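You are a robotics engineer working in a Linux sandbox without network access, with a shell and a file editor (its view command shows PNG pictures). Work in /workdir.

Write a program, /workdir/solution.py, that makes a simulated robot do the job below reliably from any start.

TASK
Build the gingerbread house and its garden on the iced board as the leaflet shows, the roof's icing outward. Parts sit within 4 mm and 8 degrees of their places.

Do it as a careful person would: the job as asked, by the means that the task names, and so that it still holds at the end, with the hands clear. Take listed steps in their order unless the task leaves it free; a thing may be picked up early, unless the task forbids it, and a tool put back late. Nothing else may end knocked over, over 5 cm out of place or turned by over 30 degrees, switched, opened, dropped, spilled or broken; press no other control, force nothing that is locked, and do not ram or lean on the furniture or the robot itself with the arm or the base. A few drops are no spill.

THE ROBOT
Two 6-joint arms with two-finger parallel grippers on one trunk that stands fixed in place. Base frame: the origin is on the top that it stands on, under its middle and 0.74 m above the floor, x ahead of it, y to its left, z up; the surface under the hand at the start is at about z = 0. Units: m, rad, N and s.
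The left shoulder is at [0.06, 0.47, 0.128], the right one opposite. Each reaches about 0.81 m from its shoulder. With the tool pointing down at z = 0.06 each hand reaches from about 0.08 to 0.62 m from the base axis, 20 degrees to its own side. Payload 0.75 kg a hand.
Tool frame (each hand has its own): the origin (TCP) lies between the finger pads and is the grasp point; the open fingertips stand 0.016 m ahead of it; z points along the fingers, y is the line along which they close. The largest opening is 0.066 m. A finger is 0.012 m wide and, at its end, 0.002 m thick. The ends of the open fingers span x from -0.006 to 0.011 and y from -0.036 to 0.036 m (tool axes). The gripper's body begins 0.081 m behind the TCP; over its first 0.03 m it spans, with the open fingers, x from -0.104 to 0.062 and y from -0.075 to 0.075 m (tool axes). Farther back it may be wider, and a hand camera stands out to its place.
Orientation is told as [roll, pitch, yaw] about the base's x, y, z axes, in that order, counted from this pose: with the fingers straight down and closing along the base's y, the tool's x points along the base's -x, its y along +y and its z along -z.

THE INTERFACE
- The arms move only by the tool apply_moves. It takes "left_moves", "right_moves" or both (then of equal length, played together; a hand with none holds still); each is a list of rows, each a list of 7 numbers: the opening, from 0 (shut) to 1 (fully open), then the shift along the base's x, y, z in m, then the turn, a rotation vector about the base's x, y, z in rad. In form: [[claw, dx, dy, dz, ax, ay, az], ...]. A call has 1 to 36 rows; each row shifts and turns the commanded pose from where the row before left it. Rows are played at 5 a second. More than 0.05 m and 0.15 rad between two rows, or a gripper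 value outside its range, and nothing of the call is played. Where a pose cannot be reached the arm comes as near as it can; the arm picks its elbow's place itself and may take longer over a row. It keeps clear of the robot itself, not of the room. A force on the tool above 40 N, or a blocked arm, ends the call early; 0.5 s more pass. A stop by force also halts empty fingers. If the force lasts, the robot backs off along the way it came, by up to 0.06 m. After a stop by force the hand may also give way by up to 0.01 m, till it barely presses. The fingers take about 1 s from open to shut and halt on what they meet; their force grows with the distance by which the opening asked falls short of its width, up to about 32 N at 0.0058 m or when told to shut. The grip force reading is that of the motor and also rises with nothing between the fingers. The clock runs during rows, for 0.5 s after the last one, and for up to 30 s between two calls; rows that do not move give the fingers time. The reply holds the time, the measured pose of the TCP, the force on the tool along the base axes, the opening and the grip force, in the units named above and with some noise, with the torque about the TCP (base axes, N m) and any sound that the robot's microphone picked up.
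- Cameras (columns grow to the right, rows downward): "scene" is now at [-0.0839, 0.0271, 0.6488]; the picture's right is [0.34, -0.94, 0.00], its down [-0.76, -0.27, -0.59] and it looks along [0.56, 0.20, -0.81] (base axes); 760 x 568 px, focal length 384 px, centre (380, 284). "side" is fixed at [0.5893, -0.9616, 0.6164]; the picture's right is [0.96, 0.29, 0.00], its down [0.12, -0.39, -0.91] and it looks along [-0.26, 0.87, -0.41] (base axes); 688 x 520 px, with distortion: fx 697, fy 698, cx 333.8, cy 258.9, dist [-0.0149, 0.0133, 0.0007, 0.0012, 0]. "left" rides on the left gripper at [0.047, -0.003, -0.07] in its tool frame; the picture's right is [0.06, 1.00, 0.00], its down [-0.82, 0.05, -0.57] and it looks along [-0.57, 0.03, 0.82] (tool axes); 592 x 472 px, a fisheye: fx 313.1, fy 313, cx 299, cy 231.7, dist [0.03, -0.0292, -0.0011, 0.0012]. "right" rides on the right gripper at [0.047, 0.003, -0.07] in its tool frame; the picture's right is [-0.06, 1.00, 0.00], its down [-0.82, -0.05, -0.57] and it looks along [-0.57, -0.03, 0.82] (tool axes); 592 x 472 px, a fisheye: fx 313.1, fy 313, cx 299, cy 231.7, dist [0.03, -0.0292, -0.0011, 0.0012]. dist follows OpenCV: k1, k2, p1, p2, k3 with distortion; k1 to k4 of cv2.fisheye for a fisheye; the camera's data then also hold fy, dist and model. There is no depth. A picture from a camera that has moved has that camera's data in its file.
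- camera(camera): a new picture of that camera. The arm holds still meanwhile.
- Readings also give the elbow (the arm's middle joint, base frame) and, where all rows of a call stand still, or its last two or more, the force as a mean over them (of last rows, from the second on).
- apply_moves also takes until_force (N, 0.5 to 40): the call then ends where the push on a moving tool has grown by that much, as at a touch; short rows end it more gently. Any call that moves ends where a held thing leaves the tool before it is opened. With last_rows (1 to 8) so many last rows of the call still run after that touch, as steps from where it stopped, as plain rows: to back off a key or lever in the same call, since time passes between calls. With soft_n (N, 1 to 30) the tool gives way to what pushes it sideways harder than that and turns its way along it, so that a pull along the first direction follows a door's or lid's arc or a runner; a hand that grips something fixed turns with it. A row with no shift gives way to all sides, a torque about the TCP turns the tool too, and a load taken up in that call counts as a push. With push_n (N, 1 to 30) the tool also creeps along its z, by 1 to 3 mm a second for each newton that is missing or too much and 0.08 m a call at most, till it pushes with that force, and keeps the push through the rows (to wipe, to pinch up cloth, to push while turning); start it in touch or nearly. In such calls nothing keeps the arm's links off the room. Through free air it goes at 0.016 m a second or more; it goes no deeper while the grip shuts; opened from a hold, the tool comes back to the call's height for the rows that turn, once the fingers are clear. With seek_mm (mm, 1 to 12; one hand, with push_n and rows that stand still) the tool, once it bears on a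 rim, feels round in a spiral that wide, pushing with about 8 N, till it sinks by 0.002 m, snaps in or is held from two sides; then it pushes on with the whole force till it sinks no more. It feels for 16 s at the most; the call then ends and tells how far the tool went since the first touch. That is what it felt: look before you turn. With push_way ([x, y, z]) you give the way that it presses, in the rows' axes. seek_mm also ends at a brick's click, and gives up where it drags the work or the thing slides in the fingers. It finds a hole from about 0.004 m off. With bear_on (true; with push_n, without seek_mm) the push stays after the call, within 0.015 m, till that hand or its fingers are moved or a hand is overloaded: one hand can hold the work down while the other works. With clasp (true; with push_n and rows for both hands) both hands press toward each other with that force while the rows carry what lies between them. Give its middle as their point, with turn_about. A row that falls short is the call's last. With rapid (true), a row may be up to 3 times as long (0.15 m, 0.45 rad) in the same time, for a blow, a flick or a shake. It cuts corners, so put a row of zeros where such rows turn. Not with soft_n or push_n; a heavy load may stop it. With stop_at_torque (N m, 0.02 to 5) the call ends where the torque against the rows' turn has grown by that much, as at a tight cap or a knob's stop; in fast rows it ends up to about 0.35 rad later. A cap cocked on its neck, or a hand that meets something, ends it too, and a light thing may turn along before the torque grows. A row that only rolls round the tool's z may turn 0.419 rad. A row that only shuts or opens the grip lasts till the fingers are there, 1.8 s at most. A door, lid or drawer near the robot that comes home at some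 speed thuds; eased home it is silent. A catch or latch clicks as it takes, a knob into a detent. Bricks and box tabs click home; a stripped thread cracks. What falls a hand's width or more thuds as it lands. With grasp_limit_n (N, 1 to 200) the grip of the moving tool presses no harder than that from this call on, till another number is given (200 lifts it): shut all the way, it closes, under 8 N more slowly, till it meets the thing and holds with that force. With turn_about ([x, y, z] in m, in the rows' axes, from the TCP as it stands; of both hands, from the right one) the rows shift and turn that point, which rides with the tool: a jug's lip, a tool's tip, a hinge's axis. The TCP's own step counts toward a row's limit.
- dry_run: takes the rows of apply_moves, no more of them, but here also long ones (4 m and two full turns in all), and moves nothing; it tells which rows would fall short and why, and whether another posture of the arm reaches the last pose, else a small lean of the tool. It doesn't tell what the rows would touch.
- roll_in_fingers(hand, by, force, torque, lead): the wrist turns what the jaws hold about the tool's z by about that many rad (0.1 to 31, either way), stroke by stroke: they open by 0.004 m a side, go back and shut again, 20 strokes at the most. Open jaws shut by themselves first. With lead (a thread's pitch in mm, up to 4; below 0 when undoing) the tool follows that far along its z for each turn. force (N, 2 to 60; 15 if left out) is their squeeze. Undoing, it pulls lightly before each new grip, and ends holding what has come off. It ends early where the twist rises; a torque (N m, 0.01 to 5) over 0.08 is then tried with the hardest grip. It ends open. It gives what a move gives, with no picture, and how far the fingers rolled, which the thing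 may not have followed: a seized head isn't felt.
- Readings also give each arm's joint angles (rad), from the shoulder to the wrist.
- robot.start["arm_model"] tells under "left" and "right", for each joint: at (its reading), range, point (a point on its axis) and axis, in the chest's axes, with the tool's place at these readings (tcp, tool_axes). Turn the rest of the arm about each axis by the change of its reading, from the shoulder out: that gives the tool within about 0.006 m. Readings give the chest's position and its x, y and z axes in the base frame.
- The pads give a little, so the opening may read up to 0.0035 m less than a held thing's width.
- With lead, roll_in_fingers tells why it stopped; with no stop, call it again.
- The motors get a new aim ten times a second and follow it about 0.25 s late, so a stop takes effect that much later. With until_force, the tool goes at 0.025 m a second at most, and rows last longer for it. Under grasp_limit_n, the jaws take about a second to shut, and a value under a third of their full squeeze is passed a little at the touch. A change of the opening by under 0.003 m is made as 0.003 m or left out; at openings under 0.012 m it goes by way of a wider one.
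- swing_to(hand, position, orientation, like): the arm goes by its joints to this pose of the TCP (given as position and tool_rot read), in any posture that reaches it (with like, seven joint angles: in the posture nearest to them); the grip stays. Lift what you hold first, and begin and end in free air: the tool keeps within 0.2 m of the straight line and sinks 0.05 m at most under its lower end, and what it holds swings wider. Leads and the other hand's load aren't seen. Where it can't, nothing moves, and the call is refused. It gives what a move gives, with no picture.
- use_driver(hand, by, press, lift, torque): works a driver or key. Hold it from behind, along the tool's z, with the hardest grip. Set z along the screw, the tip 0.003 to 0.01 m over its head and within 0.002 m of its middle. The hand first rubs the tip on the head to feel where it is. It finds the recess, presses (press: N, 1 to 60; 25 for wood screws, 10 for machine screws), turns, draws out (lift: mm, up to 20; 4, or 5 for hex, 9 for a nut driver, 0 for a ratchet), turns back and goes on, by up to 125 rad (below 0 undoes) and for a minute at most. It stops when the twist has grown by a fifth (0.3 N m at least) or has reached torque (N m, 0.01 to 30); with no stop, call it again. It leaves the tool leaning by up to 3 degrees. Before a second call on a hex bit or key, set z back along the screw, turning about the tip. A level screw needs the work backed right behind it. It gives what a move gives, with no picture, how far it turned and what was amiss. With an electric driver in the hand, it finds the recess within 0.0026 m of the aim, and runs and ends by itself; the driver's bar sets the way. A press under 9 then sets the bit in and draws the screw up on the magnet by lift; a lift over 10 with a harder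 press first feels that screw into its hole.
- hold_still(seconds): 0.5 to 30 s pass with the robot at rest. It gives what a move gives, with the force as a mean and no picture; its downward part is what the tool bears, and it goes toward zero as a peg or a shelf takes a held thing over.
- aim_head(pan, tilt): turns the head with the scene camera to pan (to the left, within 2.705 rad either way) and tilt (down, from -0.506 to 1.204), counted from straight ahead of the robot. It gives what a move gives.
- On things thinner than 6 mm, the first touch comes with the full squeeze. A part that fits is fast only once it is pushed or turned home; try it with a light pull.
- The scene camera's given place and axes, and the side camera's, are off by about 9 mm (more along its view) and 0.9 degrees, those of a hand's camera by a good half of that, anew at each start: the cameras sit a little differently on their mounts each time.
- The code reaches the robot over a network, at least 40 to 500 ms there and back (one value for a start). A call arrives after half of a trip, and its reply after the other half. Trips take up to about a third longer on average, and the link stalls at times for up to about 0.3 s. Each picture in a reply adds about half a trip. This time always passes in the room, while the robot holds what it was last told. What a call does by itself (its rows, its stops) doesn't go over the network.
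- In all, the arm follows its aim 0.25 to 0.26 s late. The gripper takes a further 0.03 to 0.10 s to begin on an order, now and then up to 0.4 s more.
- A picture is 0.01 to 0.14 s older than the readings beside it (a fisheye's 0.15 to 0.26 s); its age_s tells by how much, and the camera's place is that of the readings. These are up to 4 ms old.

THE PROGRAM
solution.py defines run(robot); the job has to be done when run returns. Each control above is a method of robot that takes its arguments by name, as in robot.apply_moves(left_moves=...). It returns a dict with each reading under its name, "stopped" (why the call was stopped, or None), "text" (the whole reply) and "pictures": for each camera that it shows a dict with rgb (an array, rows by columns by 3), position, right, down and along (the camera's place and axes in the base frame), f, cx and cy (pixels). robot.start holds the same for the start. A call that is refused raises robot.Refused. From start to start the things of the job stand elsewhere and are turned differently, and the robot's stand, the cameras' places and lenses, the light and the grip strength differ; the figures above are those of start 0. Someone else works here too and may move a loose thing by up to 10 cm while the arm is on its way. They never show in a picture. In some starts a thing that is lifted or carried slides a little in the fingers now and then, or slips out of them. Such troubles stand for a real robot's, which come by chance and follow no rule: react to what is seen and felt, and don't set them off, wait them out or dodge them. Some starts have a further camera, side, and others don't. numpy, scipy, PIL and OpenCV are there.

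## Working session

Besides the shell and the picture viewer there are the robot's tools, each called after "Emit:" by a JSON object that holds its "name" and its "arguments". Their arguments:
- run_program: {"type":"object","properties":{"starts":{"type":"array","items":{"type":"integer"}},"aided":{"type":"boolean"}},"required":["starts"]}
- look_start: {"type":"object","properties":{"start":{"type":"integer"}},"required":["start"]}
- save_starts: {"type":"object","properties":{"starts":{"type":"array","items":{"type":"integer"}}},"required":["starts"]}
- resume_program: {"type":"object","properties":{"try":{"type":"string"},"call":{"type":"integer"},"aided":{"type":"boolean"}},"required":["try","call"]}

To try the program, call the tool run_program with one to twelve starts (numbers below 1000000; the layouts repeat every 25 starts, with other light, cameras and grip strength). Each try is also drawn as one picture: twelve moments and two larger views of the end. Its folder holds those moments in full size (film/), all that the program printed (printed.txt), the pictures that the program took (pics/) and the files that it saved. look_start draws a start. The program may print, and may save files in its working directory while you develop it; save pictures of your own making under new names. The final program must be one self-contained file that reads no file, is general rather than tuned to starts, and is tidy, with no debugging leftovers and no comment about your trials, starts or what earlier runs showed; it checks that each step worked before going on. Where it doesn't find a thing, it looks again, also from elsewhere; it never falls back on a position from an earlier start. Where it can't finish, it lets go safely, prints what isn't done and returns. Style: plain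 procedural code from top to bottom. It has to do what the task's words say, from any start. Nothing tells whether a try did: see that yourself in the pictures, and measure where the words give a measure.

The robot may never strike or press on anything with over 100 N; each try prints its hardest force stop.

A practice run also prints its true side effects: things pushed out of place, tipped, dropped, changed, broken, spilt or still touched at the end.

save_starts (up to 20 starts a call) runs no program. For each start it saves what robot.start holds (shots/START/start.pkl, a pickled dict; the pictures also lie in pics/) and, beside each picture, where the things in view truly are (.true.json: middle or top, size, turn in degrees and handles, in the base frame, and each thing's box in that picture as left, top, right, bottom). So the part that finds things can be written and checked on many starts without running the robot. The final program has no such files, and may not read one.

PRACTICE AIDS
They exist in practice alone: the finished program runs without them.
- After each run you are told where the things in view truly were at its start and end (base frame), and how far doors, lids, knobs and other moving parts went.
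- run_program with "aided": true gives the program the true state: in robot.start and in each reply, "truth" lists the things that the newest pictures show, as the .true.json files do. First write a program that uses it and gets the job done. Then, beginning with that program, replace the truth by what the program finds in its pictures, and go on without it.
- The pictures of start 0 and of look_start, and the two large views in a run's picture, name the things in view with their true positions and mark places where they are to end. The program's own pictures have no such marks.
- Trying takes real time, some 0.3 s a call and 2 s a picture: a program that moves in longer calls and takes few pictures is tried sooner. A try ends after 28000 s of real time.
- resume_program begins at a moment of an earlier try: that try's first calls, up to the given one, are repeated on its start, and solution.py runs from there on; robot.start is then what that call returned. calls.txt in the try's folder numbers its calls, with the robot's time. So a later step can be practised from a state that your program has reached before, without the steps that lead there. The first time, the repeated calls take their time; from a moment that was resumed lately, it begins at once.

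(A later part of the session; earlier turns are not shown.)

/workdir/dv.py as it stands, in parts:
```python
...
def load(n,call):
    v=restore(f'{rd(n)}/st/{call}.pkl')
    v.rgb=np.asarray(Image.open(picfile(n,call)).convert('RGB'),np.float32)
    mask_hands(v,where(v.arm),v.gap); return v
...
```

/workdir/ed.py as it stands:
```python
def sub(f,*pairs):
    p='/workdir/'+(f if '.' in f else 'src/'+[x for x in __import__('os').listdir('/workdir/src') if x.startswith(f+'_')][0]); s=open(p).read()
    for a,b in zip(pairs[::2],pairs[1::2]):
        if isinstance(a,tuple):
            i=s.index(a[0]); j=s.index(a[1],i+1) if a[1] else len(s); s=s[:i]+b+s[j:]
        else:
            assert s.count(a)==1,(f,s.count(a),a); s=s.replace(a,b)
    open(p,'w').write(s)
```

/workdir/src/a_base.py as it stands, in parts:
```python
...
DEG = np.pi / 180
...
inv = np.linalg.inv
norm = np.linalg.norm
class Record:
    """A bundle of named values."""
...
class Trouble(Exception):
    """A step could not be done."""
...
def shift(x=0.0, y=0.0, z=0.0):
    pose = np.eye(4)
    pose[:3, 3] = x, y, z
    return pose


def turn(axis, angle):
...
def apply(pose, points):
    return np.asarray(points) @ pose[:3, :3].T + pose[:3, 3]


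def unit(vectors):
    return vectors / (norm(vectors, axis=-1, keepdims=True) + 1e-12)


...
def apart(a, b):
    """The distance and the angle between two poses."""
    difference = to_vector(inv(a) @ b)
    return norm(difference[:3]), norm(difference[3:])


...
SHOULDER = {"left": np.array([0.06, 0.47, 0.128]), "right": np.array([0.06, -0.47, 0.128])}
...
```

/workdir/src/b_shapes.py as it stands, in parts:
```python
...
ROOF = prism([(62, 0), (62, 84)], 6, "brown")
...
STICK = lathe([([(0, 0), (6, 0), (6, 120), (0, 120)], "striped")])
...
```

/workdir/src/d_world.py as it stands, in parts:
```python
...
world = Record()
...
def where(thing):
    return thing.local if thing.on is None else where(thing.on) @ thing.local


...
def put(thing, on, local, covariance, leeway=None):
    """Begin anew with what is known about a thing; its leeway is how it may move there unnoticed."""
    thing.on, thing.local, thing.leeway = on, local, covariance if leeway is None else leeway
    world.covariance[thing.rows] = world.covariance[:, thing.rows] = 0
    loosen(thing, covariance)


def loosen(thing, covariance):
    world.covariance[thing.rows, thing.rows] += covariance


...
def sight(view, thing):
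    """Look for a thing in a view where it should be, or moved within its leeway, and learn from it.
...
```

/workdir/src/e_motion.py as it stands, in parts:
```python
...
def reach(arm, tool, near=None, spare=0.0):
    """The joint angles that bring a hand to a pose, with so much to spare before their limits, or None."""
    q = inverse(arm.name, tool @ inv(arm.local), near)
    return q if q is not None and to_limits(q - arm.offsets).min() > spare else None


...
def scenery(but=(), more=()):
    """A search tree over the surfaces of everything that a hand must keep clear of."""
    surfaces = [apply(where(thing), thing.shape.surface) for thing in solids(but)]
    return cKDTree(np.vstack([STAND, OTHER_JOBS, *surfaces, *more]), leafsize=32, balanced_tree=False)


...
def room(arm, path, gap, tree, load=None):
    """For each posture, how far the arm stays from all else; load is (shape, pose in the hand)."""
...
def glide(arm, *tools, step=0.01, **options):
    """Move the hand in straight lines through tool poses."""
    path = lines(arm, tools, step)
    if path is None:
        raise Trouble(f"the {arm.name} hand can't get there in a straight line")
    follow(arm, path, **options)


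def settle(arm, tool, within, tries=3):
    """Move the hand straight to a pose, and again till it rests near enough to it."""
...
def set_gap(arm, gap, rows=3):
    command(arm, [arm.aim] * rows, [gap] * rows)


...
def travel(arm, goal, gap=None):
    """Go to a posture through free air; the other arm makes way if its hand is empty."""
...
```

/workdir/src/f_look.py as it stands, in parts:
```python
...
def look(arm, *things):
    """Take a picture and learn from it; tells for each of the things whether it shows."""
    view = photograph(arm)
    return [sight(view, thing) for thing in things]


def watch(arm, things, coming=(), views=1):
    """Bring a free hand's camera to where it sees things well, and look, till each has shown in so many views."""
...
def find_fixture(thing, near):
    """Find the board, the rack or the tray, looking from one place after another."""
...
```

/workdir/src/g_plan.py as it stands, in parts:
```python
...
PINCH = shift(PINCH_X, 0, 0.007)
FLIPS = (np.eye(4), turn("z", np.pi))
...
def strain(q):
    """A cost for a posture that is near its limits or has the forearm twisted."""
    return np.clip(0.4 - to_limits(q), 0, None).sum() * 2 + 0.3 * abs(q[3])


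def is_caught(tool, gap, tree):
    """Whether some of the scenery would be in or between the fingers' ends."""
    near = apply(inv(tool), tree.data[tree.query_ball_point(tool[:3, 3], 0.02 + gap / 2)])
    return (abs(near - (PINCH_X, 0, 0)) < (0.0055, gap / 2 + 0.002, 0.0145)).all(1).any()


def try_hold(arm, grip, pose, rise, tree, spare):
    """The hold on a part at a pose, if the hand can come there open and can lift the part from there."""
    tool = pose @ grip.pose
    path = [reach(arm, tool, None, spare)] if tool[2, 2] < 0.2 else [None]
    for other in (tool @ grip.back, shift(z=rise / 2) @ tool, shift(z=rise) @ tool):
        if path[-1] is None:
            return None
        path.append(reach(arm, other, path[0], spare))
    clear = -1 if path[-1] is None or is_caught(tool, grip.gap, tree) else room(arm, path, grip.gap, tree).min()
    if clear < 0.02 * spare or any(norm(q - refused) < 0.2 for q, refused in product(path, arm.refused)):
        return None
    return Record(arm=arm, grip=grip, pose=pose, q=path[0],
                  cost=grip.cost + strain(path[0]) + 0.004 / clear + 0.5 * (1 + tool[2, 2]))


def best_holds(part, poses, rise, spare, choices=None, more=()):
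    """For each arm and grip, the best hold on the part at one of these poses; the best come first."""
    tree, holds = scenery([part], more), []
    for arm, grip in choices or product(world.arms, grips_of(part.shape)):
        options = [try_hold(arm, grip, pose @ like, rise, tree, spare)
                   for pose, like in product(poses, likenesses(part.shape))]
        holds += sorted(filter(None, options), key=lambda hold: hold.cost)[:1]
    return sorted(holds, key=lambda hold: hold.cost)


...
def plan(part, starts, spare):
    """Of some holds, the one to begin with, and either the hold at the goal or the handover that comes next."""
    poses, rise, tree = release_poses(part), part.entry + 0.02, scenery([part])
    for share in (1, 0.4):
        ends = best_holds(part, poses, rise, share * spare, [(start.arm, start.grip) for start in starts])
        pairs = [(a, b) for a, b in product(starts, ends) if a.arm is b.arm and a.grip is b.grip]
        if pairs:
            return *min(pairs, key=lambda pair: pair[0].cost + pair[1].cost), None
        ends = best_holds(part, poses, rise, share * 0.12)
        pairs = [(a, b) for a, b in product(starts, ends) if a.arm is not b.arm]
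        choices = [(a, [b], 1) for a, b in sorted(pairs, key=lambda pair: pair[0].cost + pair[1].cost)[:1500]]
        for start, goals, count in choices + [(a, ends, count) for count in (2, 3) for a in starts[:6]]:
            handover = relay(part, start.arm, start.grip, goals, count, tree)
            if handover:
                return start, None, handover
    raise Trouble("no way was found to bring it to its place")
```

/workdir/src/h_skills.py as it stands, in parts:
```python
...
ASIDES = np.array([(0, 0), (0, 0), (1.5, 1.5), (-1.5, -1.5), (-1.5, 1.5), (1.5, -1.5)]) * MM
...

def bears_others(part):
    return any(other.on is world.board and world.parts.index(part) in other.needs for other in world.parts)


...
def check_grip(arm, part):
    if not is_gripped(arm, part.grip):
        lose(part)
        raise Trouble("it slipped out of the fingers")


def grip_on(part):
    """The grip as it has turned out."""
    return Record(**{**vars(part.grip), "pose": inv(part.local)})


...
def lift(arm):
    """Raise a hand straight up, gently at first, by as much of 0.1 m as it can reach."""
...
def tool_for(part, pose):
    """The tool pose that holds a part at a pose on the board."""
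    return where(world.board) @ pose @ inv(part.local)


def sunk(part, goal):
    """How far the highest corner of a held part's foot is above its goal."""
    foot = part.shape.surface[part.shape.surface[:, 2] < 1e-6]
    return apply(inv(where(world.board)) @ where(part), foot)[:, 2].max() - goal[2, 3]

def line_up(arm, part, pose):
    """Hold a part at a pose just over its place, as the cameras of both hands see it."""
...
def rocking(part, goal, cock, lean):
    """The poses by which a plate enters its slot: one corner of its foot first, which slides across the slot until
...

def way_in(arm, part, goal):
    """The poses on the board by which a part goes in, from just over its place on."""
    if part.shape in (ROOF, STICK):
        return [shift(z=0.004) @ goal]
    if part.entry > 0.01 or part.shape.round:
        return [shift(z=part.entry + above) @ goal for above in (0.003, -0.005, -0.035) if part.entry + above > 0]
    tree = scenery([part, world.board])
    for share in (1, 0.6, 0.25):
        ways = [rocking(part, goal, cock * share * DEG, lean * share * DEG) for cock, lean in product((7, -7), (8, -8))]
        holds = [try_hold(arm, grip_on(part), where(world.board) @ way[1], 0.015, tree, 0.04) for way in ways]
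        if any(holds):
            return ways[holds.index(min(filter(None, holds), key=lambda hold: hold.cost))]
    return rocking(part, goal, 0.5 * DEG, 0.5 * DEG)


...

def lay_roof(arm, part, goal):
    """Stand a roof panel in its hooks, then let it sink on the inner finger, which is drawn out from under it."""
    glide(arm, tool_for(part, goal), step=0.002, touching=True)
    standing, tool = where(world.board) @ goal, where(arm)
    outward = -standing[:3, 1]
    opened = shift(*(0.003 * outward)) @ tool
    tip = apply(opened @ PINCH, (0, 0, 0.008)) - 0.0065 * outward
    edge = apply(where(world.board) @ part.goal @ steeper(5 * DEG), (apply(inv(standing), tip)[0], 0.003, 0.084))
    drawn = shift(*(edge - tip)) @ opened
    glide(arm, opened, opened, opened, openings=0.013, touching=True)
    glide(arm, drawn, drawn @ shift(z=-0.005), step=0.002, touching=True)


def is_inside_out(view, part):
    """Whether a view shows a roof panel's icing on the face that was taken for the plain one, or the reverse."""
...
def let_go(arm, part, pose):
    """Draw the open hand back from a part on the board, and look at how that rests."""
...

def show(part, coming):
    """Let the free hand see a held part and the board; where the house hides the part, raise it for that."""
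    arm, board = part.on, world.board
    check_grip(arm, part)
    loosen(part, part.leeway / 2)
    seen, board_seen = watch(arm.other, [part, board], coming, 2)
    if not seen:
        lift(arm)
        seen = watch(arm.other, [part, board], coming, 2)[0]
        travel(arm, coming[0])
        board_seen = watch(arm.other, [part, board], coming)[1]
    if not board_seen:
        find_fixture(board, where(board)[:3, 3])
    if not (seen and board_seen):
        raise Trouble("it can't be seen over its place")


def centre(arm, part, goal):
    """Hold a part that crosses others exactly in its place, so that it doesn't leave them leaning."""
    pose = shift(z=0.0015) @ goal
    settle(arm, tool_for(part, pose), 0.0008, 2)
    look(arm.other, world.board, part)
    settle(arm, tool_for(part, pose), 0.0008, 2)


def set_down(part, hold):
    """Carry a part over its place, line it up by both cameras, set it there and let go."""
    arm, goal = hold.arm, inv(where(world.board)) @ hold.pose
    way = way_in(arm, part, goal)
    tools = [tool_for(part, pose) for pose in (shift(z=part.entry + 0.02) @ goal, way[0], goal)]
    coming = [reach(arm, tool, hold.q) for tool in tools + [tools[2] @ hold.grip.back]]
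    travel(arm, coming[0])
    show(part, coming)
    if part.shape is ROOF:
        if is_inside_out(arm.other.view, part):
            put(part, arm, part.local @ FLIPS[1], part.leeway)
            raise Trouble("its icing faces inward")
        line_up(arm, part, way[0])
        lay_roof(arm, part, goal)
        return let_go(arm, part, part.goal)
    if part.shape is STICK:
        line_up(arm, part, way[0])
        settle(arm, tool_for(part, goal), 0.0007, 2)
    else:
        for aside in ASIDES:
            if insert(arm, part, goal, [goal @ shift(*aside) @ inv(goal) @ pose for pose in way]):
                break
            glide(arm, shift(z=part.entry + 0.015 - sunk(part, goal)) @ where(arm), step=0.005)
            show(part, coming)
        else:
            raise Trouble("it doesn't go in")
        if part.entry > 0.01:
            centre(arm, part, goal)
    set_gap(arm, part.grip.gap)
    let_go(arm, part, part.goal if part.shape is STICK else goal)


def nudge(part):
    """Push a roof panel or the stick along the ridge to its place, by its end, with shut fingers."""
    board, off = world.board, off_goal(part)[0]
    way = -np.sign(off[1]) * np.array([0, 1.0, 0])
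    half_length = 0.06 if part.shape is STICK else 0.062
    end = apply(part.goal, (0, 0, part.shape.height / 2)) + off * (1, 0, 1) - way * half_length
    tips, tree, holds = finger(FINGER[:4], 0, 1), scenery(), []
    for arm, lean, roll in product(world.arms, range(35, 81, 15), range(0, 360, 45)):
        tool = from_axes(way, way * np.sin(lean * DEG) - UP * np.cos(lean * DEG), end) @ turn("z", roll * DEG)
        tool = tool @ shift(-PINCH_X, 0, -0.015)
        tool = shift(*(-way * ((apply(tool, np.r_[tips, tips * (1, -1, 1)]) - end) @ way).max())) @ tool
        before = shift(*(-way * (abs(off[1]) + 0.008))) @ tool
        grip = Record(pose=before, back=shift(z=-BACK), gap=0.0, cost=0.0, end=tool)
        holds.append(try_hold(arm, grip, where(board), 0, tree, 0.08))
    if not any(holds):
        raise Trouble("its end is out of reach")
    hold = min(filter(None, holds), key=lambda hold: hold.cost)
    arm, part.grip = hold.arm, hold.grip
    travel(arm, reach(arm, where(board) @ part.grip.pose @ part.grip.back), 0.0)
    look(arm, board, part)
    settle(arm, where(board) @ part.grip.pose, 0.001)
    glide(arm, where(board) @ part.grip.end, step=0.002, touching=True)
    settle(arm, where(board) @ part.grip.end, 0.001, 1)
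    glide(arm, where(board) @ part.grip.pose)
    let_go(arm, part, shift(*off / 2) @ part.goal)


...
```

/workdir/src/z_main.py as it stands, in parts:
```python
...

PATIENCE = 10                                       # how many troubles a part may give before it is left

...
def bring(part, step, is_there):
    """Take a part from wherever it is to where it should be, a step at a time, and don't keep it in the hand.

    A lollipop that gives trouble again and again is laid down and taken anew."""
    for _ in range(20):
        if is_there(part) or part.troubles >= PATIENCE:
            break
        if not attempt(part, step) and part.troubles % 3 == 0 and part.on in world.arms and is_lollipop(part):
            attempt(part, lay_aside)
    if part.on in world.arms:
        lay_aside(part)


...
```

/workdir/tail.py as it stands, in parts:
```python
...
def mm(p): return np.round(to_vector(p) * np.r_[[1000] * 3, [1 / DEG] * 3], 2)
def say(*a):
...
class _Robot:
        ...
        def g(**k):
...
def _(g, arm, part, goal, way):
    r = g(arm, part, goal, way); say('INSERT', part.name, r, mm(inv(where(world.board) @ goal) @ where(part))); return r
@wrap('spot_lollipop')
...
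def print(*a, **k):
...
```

```bash
cd /workdir && cp -r src src_030 && python3 - <<'E'
from ed import sub
sub('g',('def try_hold','def best_holds'),'''def try_hold(arm, grip, pose, rise, tree, spare):
    """The hold on a part at a pose, if the hand can come there open and can lift the part from there.

    The joints keep so much to spare, and the hand room in proportion; below zero, it uses up some of its margin."""
    tool, within = pose @ grip.pose, max(spare, 0.01)
    path = [reach(arm, tool, None, within)] if tool[2, 2] < 0.2 else [None]
    for other in (tool @ grip.back, shift(z=rise / 2) @ tool, shift(z=rise) @ tool):
        if path[-1] is None:
            return None
        path.append(reach(arm, other, path[0], within))
    clear = -1 if path[-1] is None or is_caught(tool, grip.gap, tree) else room(arm, path, grip.gap, tree).min()
    if clear < 0.02 * spare or any(norm(q - refused) < 0.2 for q, refused in product(path, arm.refused)):
        return None
    crowding = 0.004 / clear if clear > 0.001 else 5 - 1000 * clear
    return Record(arm=arm, grip=grip, pose=pose, q=path[0],
                  cost=grip.cost + strain(path[0]) + crowding + 0.5 * (1 + tool[2, 2]))


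''',
'''    for share in (1, 0.4):
        ends = best_holds(part, poses, rise, share * spare, [(start.arm, start.grip) for start in starts])
''','''    for directly, by_handover in ((spare, 0.12), (0.4 * spare, 0.05), (spare - 0.17, -0.05)):
        ends = best_holds(part, poses, rise, directly, [(start.arm, start.grip) for start in starts])
''',
'ends = best_holds(part, poses, rise, share * 0.12)','ends = best_holds(part, poses, rise, by_handover)')
sub('h',('def way_in','def lay_roof'),'''def ways_in(arm, part, goal):
    """The ways by which a part can go in, best first; each lists poses on the board from just over its place on.

    A plate had better slide away from the shoulder, since that is where a hand gives way to when it presses."""
    if part.shape in (ROOF, STICK):
        return [[shift(z=0.004) @ goal]]
    if part.shape.round:
        return [[shift(z=part.entry + above) @ goal for above in (0.003, -0.005)]]
    if is_crossing(part):
        half = part.entry / 2
        heights = (part.entry + 0.003, *np.linspace(part.entry - 0.007, half + 0.003, 3), half - 0.008, half / 2 - 0.004)
        return [[shift(z=height) @ goal for height in heights]]
    tree, ways = scenery([part, world.board]), []
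    outward = unit(-apply(inv(where(world.board) @ goal), SHOULDER[arm.name])[:2])
    for share, cock, lean in product((1, 0.6, 0.25), (1, -1), (1, -1)):
        way = rocking(part, goal, 7 * DEG * share * cock, 8 * DEG * share * lean)
        hold = try_hold(arm, grip_on(part), where(world.board) @ way[1], 0.015, tree, -0.1)
        if hold:
            ways.append((hold.cost - 4 * share - outward @ (0.4 * cock, 2 * lean), way))
    return [way for _, way in sorted(ways, key=lambda each: each[0])] or [rocking(part, goal, 0.5 * DEG, 0.5 * DEG)]


def sink(arm, part, poses, touching):
    """Lower a held part through poses for as long as it follows."""
    for pose in poses:
        glide(arm, tool_for(part, pose), step=0.005, touching=touching)
        if sunk(part, pose) > 0.0055:
            raise Trouble("it catches on the parts below")


def cross(arm, part, way):
    """Lower a part into the notches of those below; it hangs free half the way down, and must be in line there."""
    for _ in range(3):
        sink(arm, part, way[1:4], False)
        if norm((where(part) - where(world.board) @ way[3])[:2, 3]) < 0.0015:
            break
    sink(arm, part, way[4:], True)


def insert(arm, part, goal, way):
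    """Lower a part into its slot, its hole or the notches of the parts below, and see that it went in."""
    if is_crossing(part):
        cross(arm, part, way)
    for pose in [goal] if is_crossing(part) else way[1:] + [goal]:
        glide(arm, tool_for(part, pose), step=0.004, touching=True)
    loosen(part, part.leeway / 2)
    look(arm.other, world.board, part)
    if 0.0015 < sunk(part, goal) < 0.0065:
        glide(arm, shift(z=-sunk(part, goal)) @ tool_for(part, goal), touching=True)
    if sunk(part, goal) > 0.005:
        raise Trouble("it didn't go in")


''',
('def set_down','def nudge'),'''def set_down(part, hold):
    """Carry a part over its place, line it up by both cameras, set it there and let go.

    If it has given trouble, it goes a little to one side or by another way."""
    arm, goal = hold.arm, inv(where(world.board)) @ hold.pose
    ways, aside = ways_in(arm, part, goal), ASIDES[part.troubles % len(ASIDES)] * (part.shape not in (ROOF, STICK))
    way = [goal @ shift(*aside) @ inv(goal) @ pose for pose in ways[part.troubles // 2 % len(ways)]]
    tools = [tool_for(part, pose) for pose in (shift(z=part.entry + 0.02) @ goal, way[0], goal)]
    coming = [reach(arm, tool, hold.q) for tool in tools + [tools[2] @ hold.grip.back]]
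    travel(arm, coming[0])
    show(part, coming)
    if part.shape is ROOF and is_inside_out(arm.other.view, part):
        put(part, arm, part.local @ FLIPS[1], part.leeway)
        raise Trouble("its icing faces inward")
    if not part.shape.round and apart(part.local, inv(hold.grip.pose))[1] > 8 * DEG:
        raise Trouble("it has turned in the fingers")
    line_up(arm, part, way[0])
    if part.shape is ROOF:
        lay_roof(arm, part, goal)
        return let_go(arm, part, part.goal)
    if part.shape is STICK:
        settle(arm, tool_for(part, goal), 0.0007, 2)
    else:
        insert(arm, part, goal, way)
    if is_crossing(part):
        centre(arm, part, goal)
    set_gap(arm, part.grip.gap)
    let_go(arm, part, part.goal if part.shape is STICK else goal)


''',
'''def bears_others(part):''','''def is_crossing(part):
    """Whether a part goes down into notches of others."""
    return part.entry > 0.01


def bears_others(part):''',
('def show(','def centre'),'''def sight_swung(view, part):
    """Look for a held part that has swung far round in the fingers."""
    local = part.local
    for angle in (20, -20, 40, -40, 0):
        part.local = PINCH @ turn("y", angle * DEG) @ inv(PINCH) @ local
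        if sight(view, part):
            return True
    return False


def show(part, coming):
    """Let the free hand see a held part and the board; where the house hides the part, raise it for that."""
    arm, board = part.on, world.board
    check_grip(arm, part)
    loosen(part, part.leeway / 2)
    seen, board_seen = watch(arm.other, [part, board], coming, 2)
    if not seen:
        lift(arm)
        seen = watch(arm.other, [part, board], coming, 2)[0]
        if not seen and sight_swung(arm.other.view, part):
            raise Trouble("it has swung round in the fingers")
        travel(arm, coming[0])
        board_seen = watch(arm.other, [part, board], coming)[1]
    if not board_seen:
        find_fixture(board, where(board)[:3, 3])
    if not (seen and board_seen):
        raise Trouble("it can't be seen over its place")


''')
sub('z','PATIENCE = 10 ','PATIENCE = 12 ','part.troubles % 3 == 0','part.troubles % 4 == 0','for _ in range(20):','for _ in range(24):')
sub('tail.py',"""    r = g(arm, part, goal, way); say('INSERT', part.name, r, mm(inv(where(world.board) @ goal) @ where(part))); return r""",
"""    r = False
    try: g(arm, part, goal, way); r = True
    finally: say('INSERT', part.name, r, mm(inv(where(world.board) @ goal) @ where(part)))""")
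E
grep -n '.\{121,\}' src/*.py; grep -n "def back_off" -A 9 src/h_skills.py; python3 - <<'E'
import pickle,numpy as np
T=pickle.load(open('/workdir/truth.pkl','rb'))
for n in range(25):
    t=T[n]; f=lambda s:[(np.round(x['centre'][:2],3).tolist(),x['yaw']) for x in t if s in x['name']][0]
    print(n,f('board'),f('door'),f('stick'))
E
```

```text
src/h_skills.py:216:        heights = (part.entry + 0.003, *np.linspace(part.entry - 0.007, half + 0.003, 3), half - 0.008, half / 2 - 0.004)
142:def back_off():
143-    """Take the hands out of tight places: straight up with a part, else back along the fingers."""
144-    for arm in sorted(world.arms, key=lambda arm: bool(load_of(arm))):
145-        if load_of(arm) and not is_gripped(arm, load_of(arm).grip):
146-            lose(load_of(arm))
147-        if room(arm, [arm.q], arm.gap, scenery_for(arm), held(arm))[0] < 0.01:
148-            lift(arm) if load_of(arm) else glide(arm, where(arm) @ shift(z=-BACK))
149-
150-
151-def hand_over(part, handover):
0 ([0.227, 0.148], 93.0) ([0.404, 0.452], -83.0) ([0.246, -0.124], -91.0)
1 ([0.327, 0.157], -88.0) ([0.395, 0.431], -101.0) ([0.138, -0.134], -87.0)
2 ([0.289, 0.166], -89.0) ([0.415, 0.436], -84.0) ([0.224, -0.117], -90.0)
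3 ([0.333, 0.166], -89.0) ([0.424, 0.439], -97.0) ([0.248, -0.152], -86.0)
4 ([0.261, 0.147], -19.0) ([0.354, 0.442], -78.0) ([0.218, -0.121], -95.0)
5 ([0.303, 0.161], -86.0) ([0.396, 0.457], -93.0) ([0.219, -0.195], -68.0)
6 ([0.241, 0.242], -179.0) ([0.42, 0.513], -81.0) ([0.184, -0.119], -78.0)
7 ([0.271, 0.187], 169.0) ([0.356, 0.466], -83.0) ([0.23, -0.169], -70.0)
8 ([0.345, 0.188], -92.0) ([0.381, 0.453], -112.0) ([0.216, -0.074], -90.0)
9 ([0.33, 0.137], -90.0) ([0.38, 0.387], -114.0) ([0.235, -0.105], -90.0)
10 ([0.302, 0.17], 12.0) ([0.358, 0.409], -100.0) ([0.169, -0.155], -85.0)
11 ([0.3, 0.208], 5.0) ([0.352, 0.515], -75.0) ([0.147, -0.098], -84.0)
12 ([0.255, 0.132], -7.0) ([0.4, 0.377], -111.0) ([0.24, -0.185], -65.0)
13 ([0.173, 0.163], 93.0) ([0.361, 0.42], -91.0) ([0.171, -0.158], -80.0)
14 ([0.313, 0.172], -88.0) ([0.419, 0.432], -103.0) ([0.258, -0.121], -94.0)
15 ([0.338, 0.135], -89.0) ([0.38, 0.395], -95.0) ([0.226, -0.12], -93.0)
16 ([0.292, 0.243], -86.0) ([0.425, 0.542], -84.0) ([0.182, -0.068], -72.0)
17 ([0.292, 0.142], -88.0) ([0.403, 0.438], -106.0) ([0.156, -0.131], -83.0)
18 ([0.253, 0.166], -23.0) ([0.372, 0.437], -95.0) ([0.169, -0.094], -103.0)
19 ([0.359, 0.143], -88.0) ([0.366, 0.435], -101.0) ([0.221, -0.128], -101.0)
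20 ([0.249, 0.161], 170.0) ([0.37, 0.433], -87.0) ([0.203, -0.151], -78.0)
21 ([0.283, 0.221], -90.0) ([0.373, 0.46], -92.0) ([0.224, -0.082], -86.0)
22 ([0.342, 0.205], 86.0) ([0.357, 0.464], -83.0) ([0.211, -0.067], -90.0)
23 ([0.193, 0.172], 90.0) ([0.403, 0.426], -112.0) ([0.201, -0.085], -86.0)
24 ([0.266, 0.199], -87.0) ([0.363, 0.488], -73.0) ([0.196, -0.06], -102.0)
```

```bash
cd /workdir && wc -l src/*.py && cat src/h_skills.py
```

```text
   194 src/a_base.py
   214 src/b_shapes.py
   223 src/c_vision.py
   261 src/d_world.py
   262 src/e_motion.py
   252 src/f_look.py
   188 src/g_plan.py
   410 src/h_skills.py
   186 src/z_main.py
  2190 total


# ---------------------------------------------------------------- taking and setting parts

PLACED = spread(1.2, (2, 1, 1))                     # how a part may settle when it is let go
GENTLE, FULL = 10, 200                              # limits to a grip, in N
ASIDES = np.array([(0, 0), (0, 0), (1.5, 1.5), (-1.5, -1.5), (-1.5, 1.5), (1.5, -1.5)]) * MM


def off_goal(part):
    """How the middle of a part is shifted from its goal, along the board's axes, and by what angle it is turned."""
    middle = shift(z=part.shape.height / 2)
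    goal, pose = part.goal @ middle, inv(where(world.board)) @ where(part) @ middle
    angles = [apart(goal, pose @ inv(middle) @ like @ middle)[1] for like in likenesses(part.shape)]
    if part.shape.round:
        along = goal[:3, 2] @ pose[:3, 2]
        angles = [np.arccos(min(abs(along) if part.shape is STICK else along, 1))]
    return pose[:3, 3] - goal[:3, 3], min(angles)


def is_seated(part):
    """Whether a part rests where it should, though a roof panel or the stick may be off along the ridge."""
    if part.on is not world.board or part.lost:
        return False
    off, angle = off_goal(part)
    if part.shape in (ROOF, STICK):
        return norm(off[::2]) < 0.005 and abs(off[1]) < 0.014 and angle < 7 * DEG
    return norm(off) < 0.0035 and angle < 7 * DEG


def is_home(part):
    return is_seated(part) and (part.shape not in (ROOF, STICK) or abs(off_goal(part)[0][1]) < 0.0025)


def is_crossing(part):
    """Whether a part goes down into notches of others."""
    return part.entry > 0.01


def bears_others(part):
    return any(other.on is world.board and world.parts.index(part) in other.needs for other in world.parts)


def find_again(part):
    """Look for a part that wasn't where it should be: there once more, on its support if that has moved, and around."""
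    if part.on:
        seen, support_seen = watch(nearest_arm(part), [part, part.on])
        if not support_seen:
            with suppress(Trouble):
                find_fixture(part.on, where(part.on)[:3, 3])
                seen, _ = watch(nearest_arm(part), [part, part.on])
        part.lost = not seen
    if part.lost and not bears_others(part):
        find_loose(part)
    if part.lost:
        raise Trouble("it can't be found")


def lose(part):
    """Note that a part has left the fingers; right over its first place or its goal, it may have fallen in."""
    middle, part.lost = middle_of(part), True
    for support, place in filter(lambda seat: seat[0], (part.origin, (world.board, part.goal))):
        if norm((apply(where(support) @ place, part.shape.surface.mean(0)) - middle) * (1, 1, 0.1)) < 0.015:
            return put(part, support, place, IN_SLOT)
    put_out_of_sight(part)


def check_grip(arm, part):
    if not is_gripped(arm, part.grip):
        lose(part)
        raise Trouble("it slipped out of the fingers")


def grip_on(part):
    """The grip as it has turned out."""
    return Record(**{**vars(part.grip), "pose": inv(part.local)})


def is_gripped(arm, grip):
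    return max(grip.width - 0.0055, 0.0006) < arm.gap < grip.width + 0.001


def close_on(arm, part, grip):
    """Shut the fingers on a part, which centres it and lays it flat against the pads."""
    ball = grip.width > 0.02
    off = to_vector(inv(where(arm) @ PINCH) @ where(part) @ grip.pose @ PINCH) * (1, 0, 1, ball, 1, ball)
    set_gap(arm, 0, 2)
    if not is_gripped(arm, grip):
        set_gap(arm, grip.gap)
        glide(arm, where(arm) @ grip.back)
        part.lost = part.on not in world.arms
        raise Trouble("the fingers missed it")
    part.grip = grip
    local = PINCH @ from_vector(off) @ inv(grip.pose @ PINCH)
    sliding = spread((2.5, 0.15, 2.5), 3 if ball else (0.4, 3, 0.4))
    sliding = carried(inv(local) @ PINCH, sliding)
    put(part, arm, local, sliding / 2, sliding)


def come_to(arm, part, grip):
    """Bring the open fingers around a part, looking on the way."""
    things = [part.on] * (part.on in (world.board, world.rack, world.tray)) + [part]
    travel(arm, reach(arm, where(part) @ grip.pose @ grip.back), grip.gap)
    if not any(look(arm, *things)) and things[1:]:
        part.lost = True
        raise Trouble("it isn't where it was")
    settle(arm, where(part) @ grip.pose @ grip.back @ shift(z=0.008), 0.002)
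    glide(arm, where(part) @ grip.pose)
    if (inv(where(part) @ grip.pose) @ where(arm))[2, 3] > -0.006:
        settle(arm, where(part) @ grip.pose, 0.0016, 2)
    look(arm, *things)
    if apart(where(arm), where(part) @ grip.pose)[0] > 0.0045:
        glide(arm, where(arm) @ grip.back)
        raise Trouble("the fingers didn't get around it")


def take(part, hold):
    """Make sure that a part is still there, grip it and lift it straight up."""
    arm, support = hold.arm, part.on
    part.tried.append(hold.grip)
    part.local = part.local @ inv(where(part)) @ hold.pose
    if not watch(arm, [part, support] if support else [part])[0]:
        part.lost = True
        raise Trouble("it isn't where it was")
    come_to(arm, part, hold.grip)
    close_on(arm, part, hold.grip)
    if support:
        loosen(support, NUDGE / 16)
    lift(arm)
    check_grip(arm, part)


def lift(arm):
    """Raise a hand straight up, gently at first, by as much of 0.1 m as it can reach."""
    paths = [lines(arm, [shift(z=rise) @ where(arm)], 0.004) for rise in (0.1, 0.08, 0.06, 0.045, 0.03, 0.015)]
    if not any(paths):
        raise Trouble(f"the {arm.name} hand can't go up from there")
    path = next(filter(None, paths))
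    follow(arm, path[:3] + path[::-4][::-1])


def back_off():
    """Take the hands out of tight places: straight up with a part, else back along the fingers."""
    for arm in sorted(world.arms, key=lambda arm: bool(load_of(arm))):
        if load_of(arm) and not is_gripped(arm, load_of(arm).grip):
            lose(load_of(arm))
        if room(arm, [arm.q], arm.gap, scenery_for(arm), held(arm))[0] < 0.01:
            lift(arm) if load_of(arm) else glide(arm, where(arm) @ shift(z=-BACK))


def hand_over(part, handover):
    """Pass a part to the other hand; both grip gently while they share it, since two firm grips could snap it."""
    giver, taker = part.on, part.on.other
    travel(giver, handover.q)
    check_grip(giver, part)
    loosen(part, part.leeway / 2)
    if not watch(taker, [part], views=2)[0]:
        raise Trouble("it can't be seen in the hand")
    part.local, given = part.local @ handover.like, part.grip
    come_to(taker, part, handover.grip)
    try:
        for arm in world.arms:
            set_squeeze(arm, GENTLE)
        close_on(taker, part, handover.grip)
        set_gap(giver, given.gap)
    finally:
        for arm in (taker, giver):
            set_squeeze(arm, FULL)
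    glide(giver, where(giver) @ given.back)
    travel(giver, giver.home)
    check_grip(taker, part)


def tool_for(part, pose):
    """The tool pose that holds a part at a pose on the board."""
    return where(world.board) @ pose @ inv(part.local)


def sunk(part, goal):
    """How far the highest corner of a held part's foot is above its goal."""
    foot = part.shape.surface[part.shape.surface[:, 2] < 1e-6]
    return apply(inv(where(world.board)) @ where(part), foot)[:, 2].max() - goal[2, 3]


def line_up(arm, part, pose):
    """Hold a part at a pose just over its place, as the cameras of both hands see it."""
    settle(arm, tool_for(part, shift(z=0.006) @ pose), 0.001, 2)
    look(arm, world.board, part)
    settle(arm, tool_for(part, pose), 0.001, 1)
    look(arm.other, world.board, part)
    settle(arm, tool_for(part, pose), 0.0006)


def rocking(part, goal, cock, lean):
    """The poses by which a plate enters its slot: one corner of its foot first, which slides across the slot until
    it catches, then along it to its end."""
    foot = part.shape.outline[part.shape.outline[:, 1] == 0, 0].max()
    signs = np.sign([cock, lean, 1])
    corner = shift(*signs * (foot, part.shape.half, 0))
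    return [goal @ shift(*signs * place * MM)
            @ corner @ turn("x", -leaning * lean) @ turn("y", cocking * cock) @ inv(corner)
            for place, cocking, leaning in (((-3, -2.3, 11), 1, 1), ((-3, -2.3, 5.5), 1, 1), ((-3, 2.3, 4.5), 1, 1),
                                            ((1, 0.5, 3), 1, 0.3), ((0.7, 0, 2), 0.1, 0))]


def ways_in(arm, part, goal):
    """The ways by which a part can go in, best first; each lists poses on the board from just over its place on.

    A plate had better slide away from the shoulder, since that is where a hand gives way to when it presses."""
    if part.shape in (ROOF, STICK):
        return [[shift(z=0.004) @ goal]]
    if part.shape.round:
        return [[shift(z=part.entry + above) @ goal for above in (0.003, -0.005)]]
    if is_crossing(part):
        half = part.entry / 2
        heights = (part.entry + 0.003, *np.linspace(part.entry - 0.007, half + 0.003, 3), half - 0.008, half / 2 - 0.004)
        return [[shift(z=height) @ goal for height in heights]]
    tree, ways = scenery([part, world.board]), []
    outward = unit(-apply(inv(where(world.board) @ goal), SHOULDER[arm.name])[:2])
    for share, cock, lean in product((1, 0.6, 0.25), (1, -1), (1, -1)):
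        way = rocking(part, goal, 7 * DEG * share * cock, 8 * DEG * share * lean)
        hold = try_hold(arm, grip_on(part), where(world.board) @ way[1], 0.015, tree, -0.1)
        if hold:
            ways.append((hold.cost - 4 * share - outward @ (0.4 * cock, 2 * lean), way))
    return [way for _, way in sorted(ways, key=lambda each: each[0])] or [rocking(part, goal, 0.5 * DEG, 0.5 * DEG)]


def sink(arm, part, poses, touching):
    """Lower a held part through poses for as long as it follows."""
    for pose in poses:
        glide(arm, tool_for(part, pose), step=0.005, touching=touching)
        if sunk(part, pose) > 0.0055:
            raise Trouble("it catches on the parts below")


def cross(arm, part, way):
    """Lower a part into the notches of those below; it hangs free half the way down, and must be in line there."""
    for _ in range(3):
        sink(arm, part, way[1:4], False)
        if norm((where(part) - where(world.board) @ way[3])[:2, 3]) < 0.0015:
            break
    sink(arm, part, way[4:], True)


def insert(arm, part, goal, way):
    """Lower a part into its slot, its hole or the notches of the parts below, and see that it went in."""
    if is_crossing(part):
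        cross(arm, part, way)
    for pose in [goal] if is_crossing(part) else way[1:] + [goal]:
        glide(arm, tool_for(part, pose), step=0.004, touching=True)
    loosen(part, part.leeway / 2)
    look(arm.other, world.board, part)
    if 0.0015 < sunk(part, goal) < 0.0065:
        glide(arm, shift(z=-sunk(part, goal)) @ tool_for(part, goal), touching=True)
    if sunk(part, goal) > 0.005:
        raise Trouble("it didn't go in")


def lay_roof(arm, part, goal):
    """Stand a roof panel in its hooks, then let it sink on the inner finger, which is drawn out from under it."""
    glide(arm, tool_for(part, goal), step=0.002, touching=True)
    standing, tool = where(world.board) @ goal, where(arm)
    outward = -standing[:3, 1]
    opened = shift(*(0.003 * outward)) @ tool
    tip = apply(opened @ PINCH, (0, 0, 0.008)) - 0.0065 * outward
    edge = apply(where(world.board) @ part.goal @ steeper(5 * DEG), (apply(inv(standing), tip)[0], 0.003, 0.084))
    drawn = shift(*(edge - tip)) @ opened
    glide(arm, opened, opened, opened, openings=0.013, touching=True)
    glide(arm, drawn, drawn @ shift(z=-0.005), step=0.002, touching=True)


def is_inside_out(view, part):
    """Whether a view shows a roof panel's icing on the face that was taken for the plain one, or the reverse."""
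    side = np.sign(apply(inv(where(part)), view.pose[:3, 3])[1])
    spots = pixels(view, apply(where(part), box(np.arange(-52, 53), [3 * side], np.arange(10, 75))))
    shown = in_frame(view, spots) & (sample(view.hidden, spots, 0) == 0)
    if is_edge_on(view, part) or shown.mean() < 0.5:
        return False
    blue = np.log(sample(view.rgb[..., 2], spots[shown]) + 12)
    icing = np.mean(blue > np.quantile(blue, 0.25) + 0.5)
    return icing < 0.03 if side < 0 else icing > 0.2


def let_go(arm, part, pose):
    """Draw the open hand back from a part on the board, and look at how that rests."""
    put(part, world.board, pose, PLACED)
    glide(arm, where(arm) @ part.grip.back, step=0.007)
    seen = [look(each, world.board, part)[1] for each in (arm, arm.other)]
    if part.shape in (ROOF, STICK) or not all(seen) and not is_home(part):
        seen.append(watch(arm, [part, world.board])[0])
    part.lost = not any(seen)


def sight_swung(view, part):
    """Look for a held part that has swung far round in the fingers."""
    local = part.local
    for angle in (20, -20, 40, -40, 0):
        part.local = PINCH @ turn("y", angle * DEG) @ inv(PINCH) @ local
        if sight(view, part):
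            return True
    return False


def show(part, coming):
    """Let the free hand see a held part and the board; where the house hides the part, raise it for that."""
    arm, board = part.on, world.board
    check_grip(arm, part)
    loosen(part, part.leeway / 2)
    seen, board_seen = watch(arm.other, [part, board], coming, 2)
    if not seen:
        lift(arm)
        seen = watch(arm.other, [part, board], coming, 2)[0]
        if not seen and sight_swung(arm.other.view, part):
            raise Trouble("it has swung round in the fingers")
        travel(arm, coming[0])
        board_seen = watch(arm.other, [part, board], coming)[1]
    if not board_seen:
        find_fixture(board, where(board)[:3, 3])
    if not (seen and board_seen):
        raise Trouble("it can't be seen over its place")


def centre(arm, part, goal):
    """Hold a part that crosses others exactly in its place, so that it doesn't leave them leaning."""
    pose = shift(z=0.0015) @ goal
    settle(arm, tool_for(part, pose), 0.0008, 2)
    look(arm.other, world.board, part)
    settle(arm, tool_for(part, pose), 0.0008, 2)


def set_down(part, hold):
    """Carry a part over its place, line it up by both cameras, set it there and let go.

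    If it has given trouble, it goes a little to one side or by another way."""
    arm, goal = hold.arm, inv(where(world.board)) @ hold.pose
    ways, aside = ways_in(arm, part, goal), ASIDES[part.troubles % len(ASIDES)] * (part.shape not in (ROOF, STICK))
    way = [goal @ shift(*aside) @ inv(goal) @ pose for pose in ways[part.troubles // 2 % len(ways)]]
    tools = [tool_for(part, pose) for pose in (shift(z=part.entry + 0.02) @ goal, way[0], goal)]
    coming = [reach(arm, tool, hold.q) for tool in tools + [tools[2] @ hold.grip.back]]
    travel(arm, coming[0])
    show(part, coming)
    if part.shape is ROOF and is_inside_out(arm.other.view, part):
        put(part, arm, part.local @ FLIPS[1], part.leeway)
        raise Trouble("its icing faces inward")
    if not part.shape.round and apart(part.local, inv(hold.grip.pose))[1] > 8 * DEG:
        raise Trouble("it has turned in the fingers")
    line_up(arm, part, way[0])
    if part.shape is ROOF:
        lay_roof(arm, part, goal)
        return let_go(arm, part, part.goal)
    if part.shape is STICK:
        settle(arm, tool_for(part, goal), 0.0007, 2)
    else:
        insert(arm, part, goal, way)
    if is_crossing(part):
        centre(arm, part, goal)
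    set_gap(arm, part.grip.gap)
    let_go(arm, part, part.goal if part.shape is STICK else goal)


def nudge(part):
    """Push a roof panel or the stick along the ridge to its place, by its end, with shut fingers."""
    board, off = world.board, off_goal(part)[0]
    way = -np.sign(off[1]) * np.array([0, 1.0, 0])
    half_length = 0.06 if part.shape is STICK else 0.062
    end = apply(part.goal, (0, 0, part.shape.height / 2)) + off * (1, 0, 1) - way * half_length
    tips, tree, holds = finger(FINGER[:4], 0, 1), scenery(), []
    for arm, lean, roll in product(world.arms, range(35, 81, 15), range(0, 360, 45)):
        tool = from_axes(way, way * np.sin(lean * DEG) - UP * np.cos(lean * DEG), end) @ turn("z", roll * DEG)
        tool = tool @ shift(-PINCH_X, 0, -0.015)
        tool = shift(*(-way * ((apply(tool, np.r_[tips, tips * (1, -1, 1)]) - end) @ way).max())) @ tool
        before = shift(*(-way * (abs(off[1]) + 0.008))) @ tool
        grip = Record(pose=before, back=shift(z=-BACK), gap=0.0, cost=0.0, end=tool)
        holds.append(try_hold(arm, grip, where(board), 0, tree, 0.08))
    if not any(holds):
        raise Trouble("its end is out of reach")
    hold = min(filter(None, holds), key=lambda hold: hold.cost)
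    arm, part.grip = hold.arm, hold.grip
    travel(arm, reach(arm, where(board) @ part.grip.pose @ part.grip.back), 0.0)
    look(arm, board, part)
    settle(arm, where(board) @ part.grip.pose, 0.001)
    glide(arm, where(board) @ part.grip.end, step=0.002, touching=True)
    settle(arm, where(board) @ part.grip.end, 0.001, 1)
    glide(arm, where(board) @ part.grip.pose)
    let_go(arm, part, shift(*off / 2) @ part.goal)


def lay_aside(part):
    """Lower a held part onto a free spot of the table, if possible tilted as it is, and let go of it there."""
    arm, grip, tree, holds = part.on, grip_on(part), scenery([part], finished_house()), []
    for k in range(900):
        if k == 600 and holds:
            break
        pose = turn("z", RANDOM.uniform(-np.pi, np.pi)) @ (where(part) if k < 600 else DOWN @ part.local)
        points = np.vstack([apply(pose, part.shape.surface), apply(pose @ grip.pose, FINGER + 0.002 * UP)])
        spot = (*RANDOM.uniform((0.1, -0.25), (0.5, 0.4)) - pose[:2, 3], 0.001 - points[:, 2].min())
        free = min(tree.query(points[:-len(FINGER)] + spot)[0].min(), 0.04)
        hold = free > 0.012 and try_hold(arm, grip, shift(*spot) @ pose, 0.04, tree, 0.15)
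        if hold:
            hold.cost -= 100 * free
            holds.append(hold)
    if not holds:
        raise Trouble("there is no free spot to lay it on")
    pose = min(holds, key=lambda hold: hold.cost).pose
    travel(arm, reach(arm, shift(z=0.04) @ pose @ grip.pose))
    glide(arm, pose @ grip.pose, step=0.005, touching=True)
    set_gap(arm, grip.gap)
    put(part, None, where(part), LYING)
    glide(arm, where(arm) @ grip.back)
    part.lost = not look(arm, part)[0]
```

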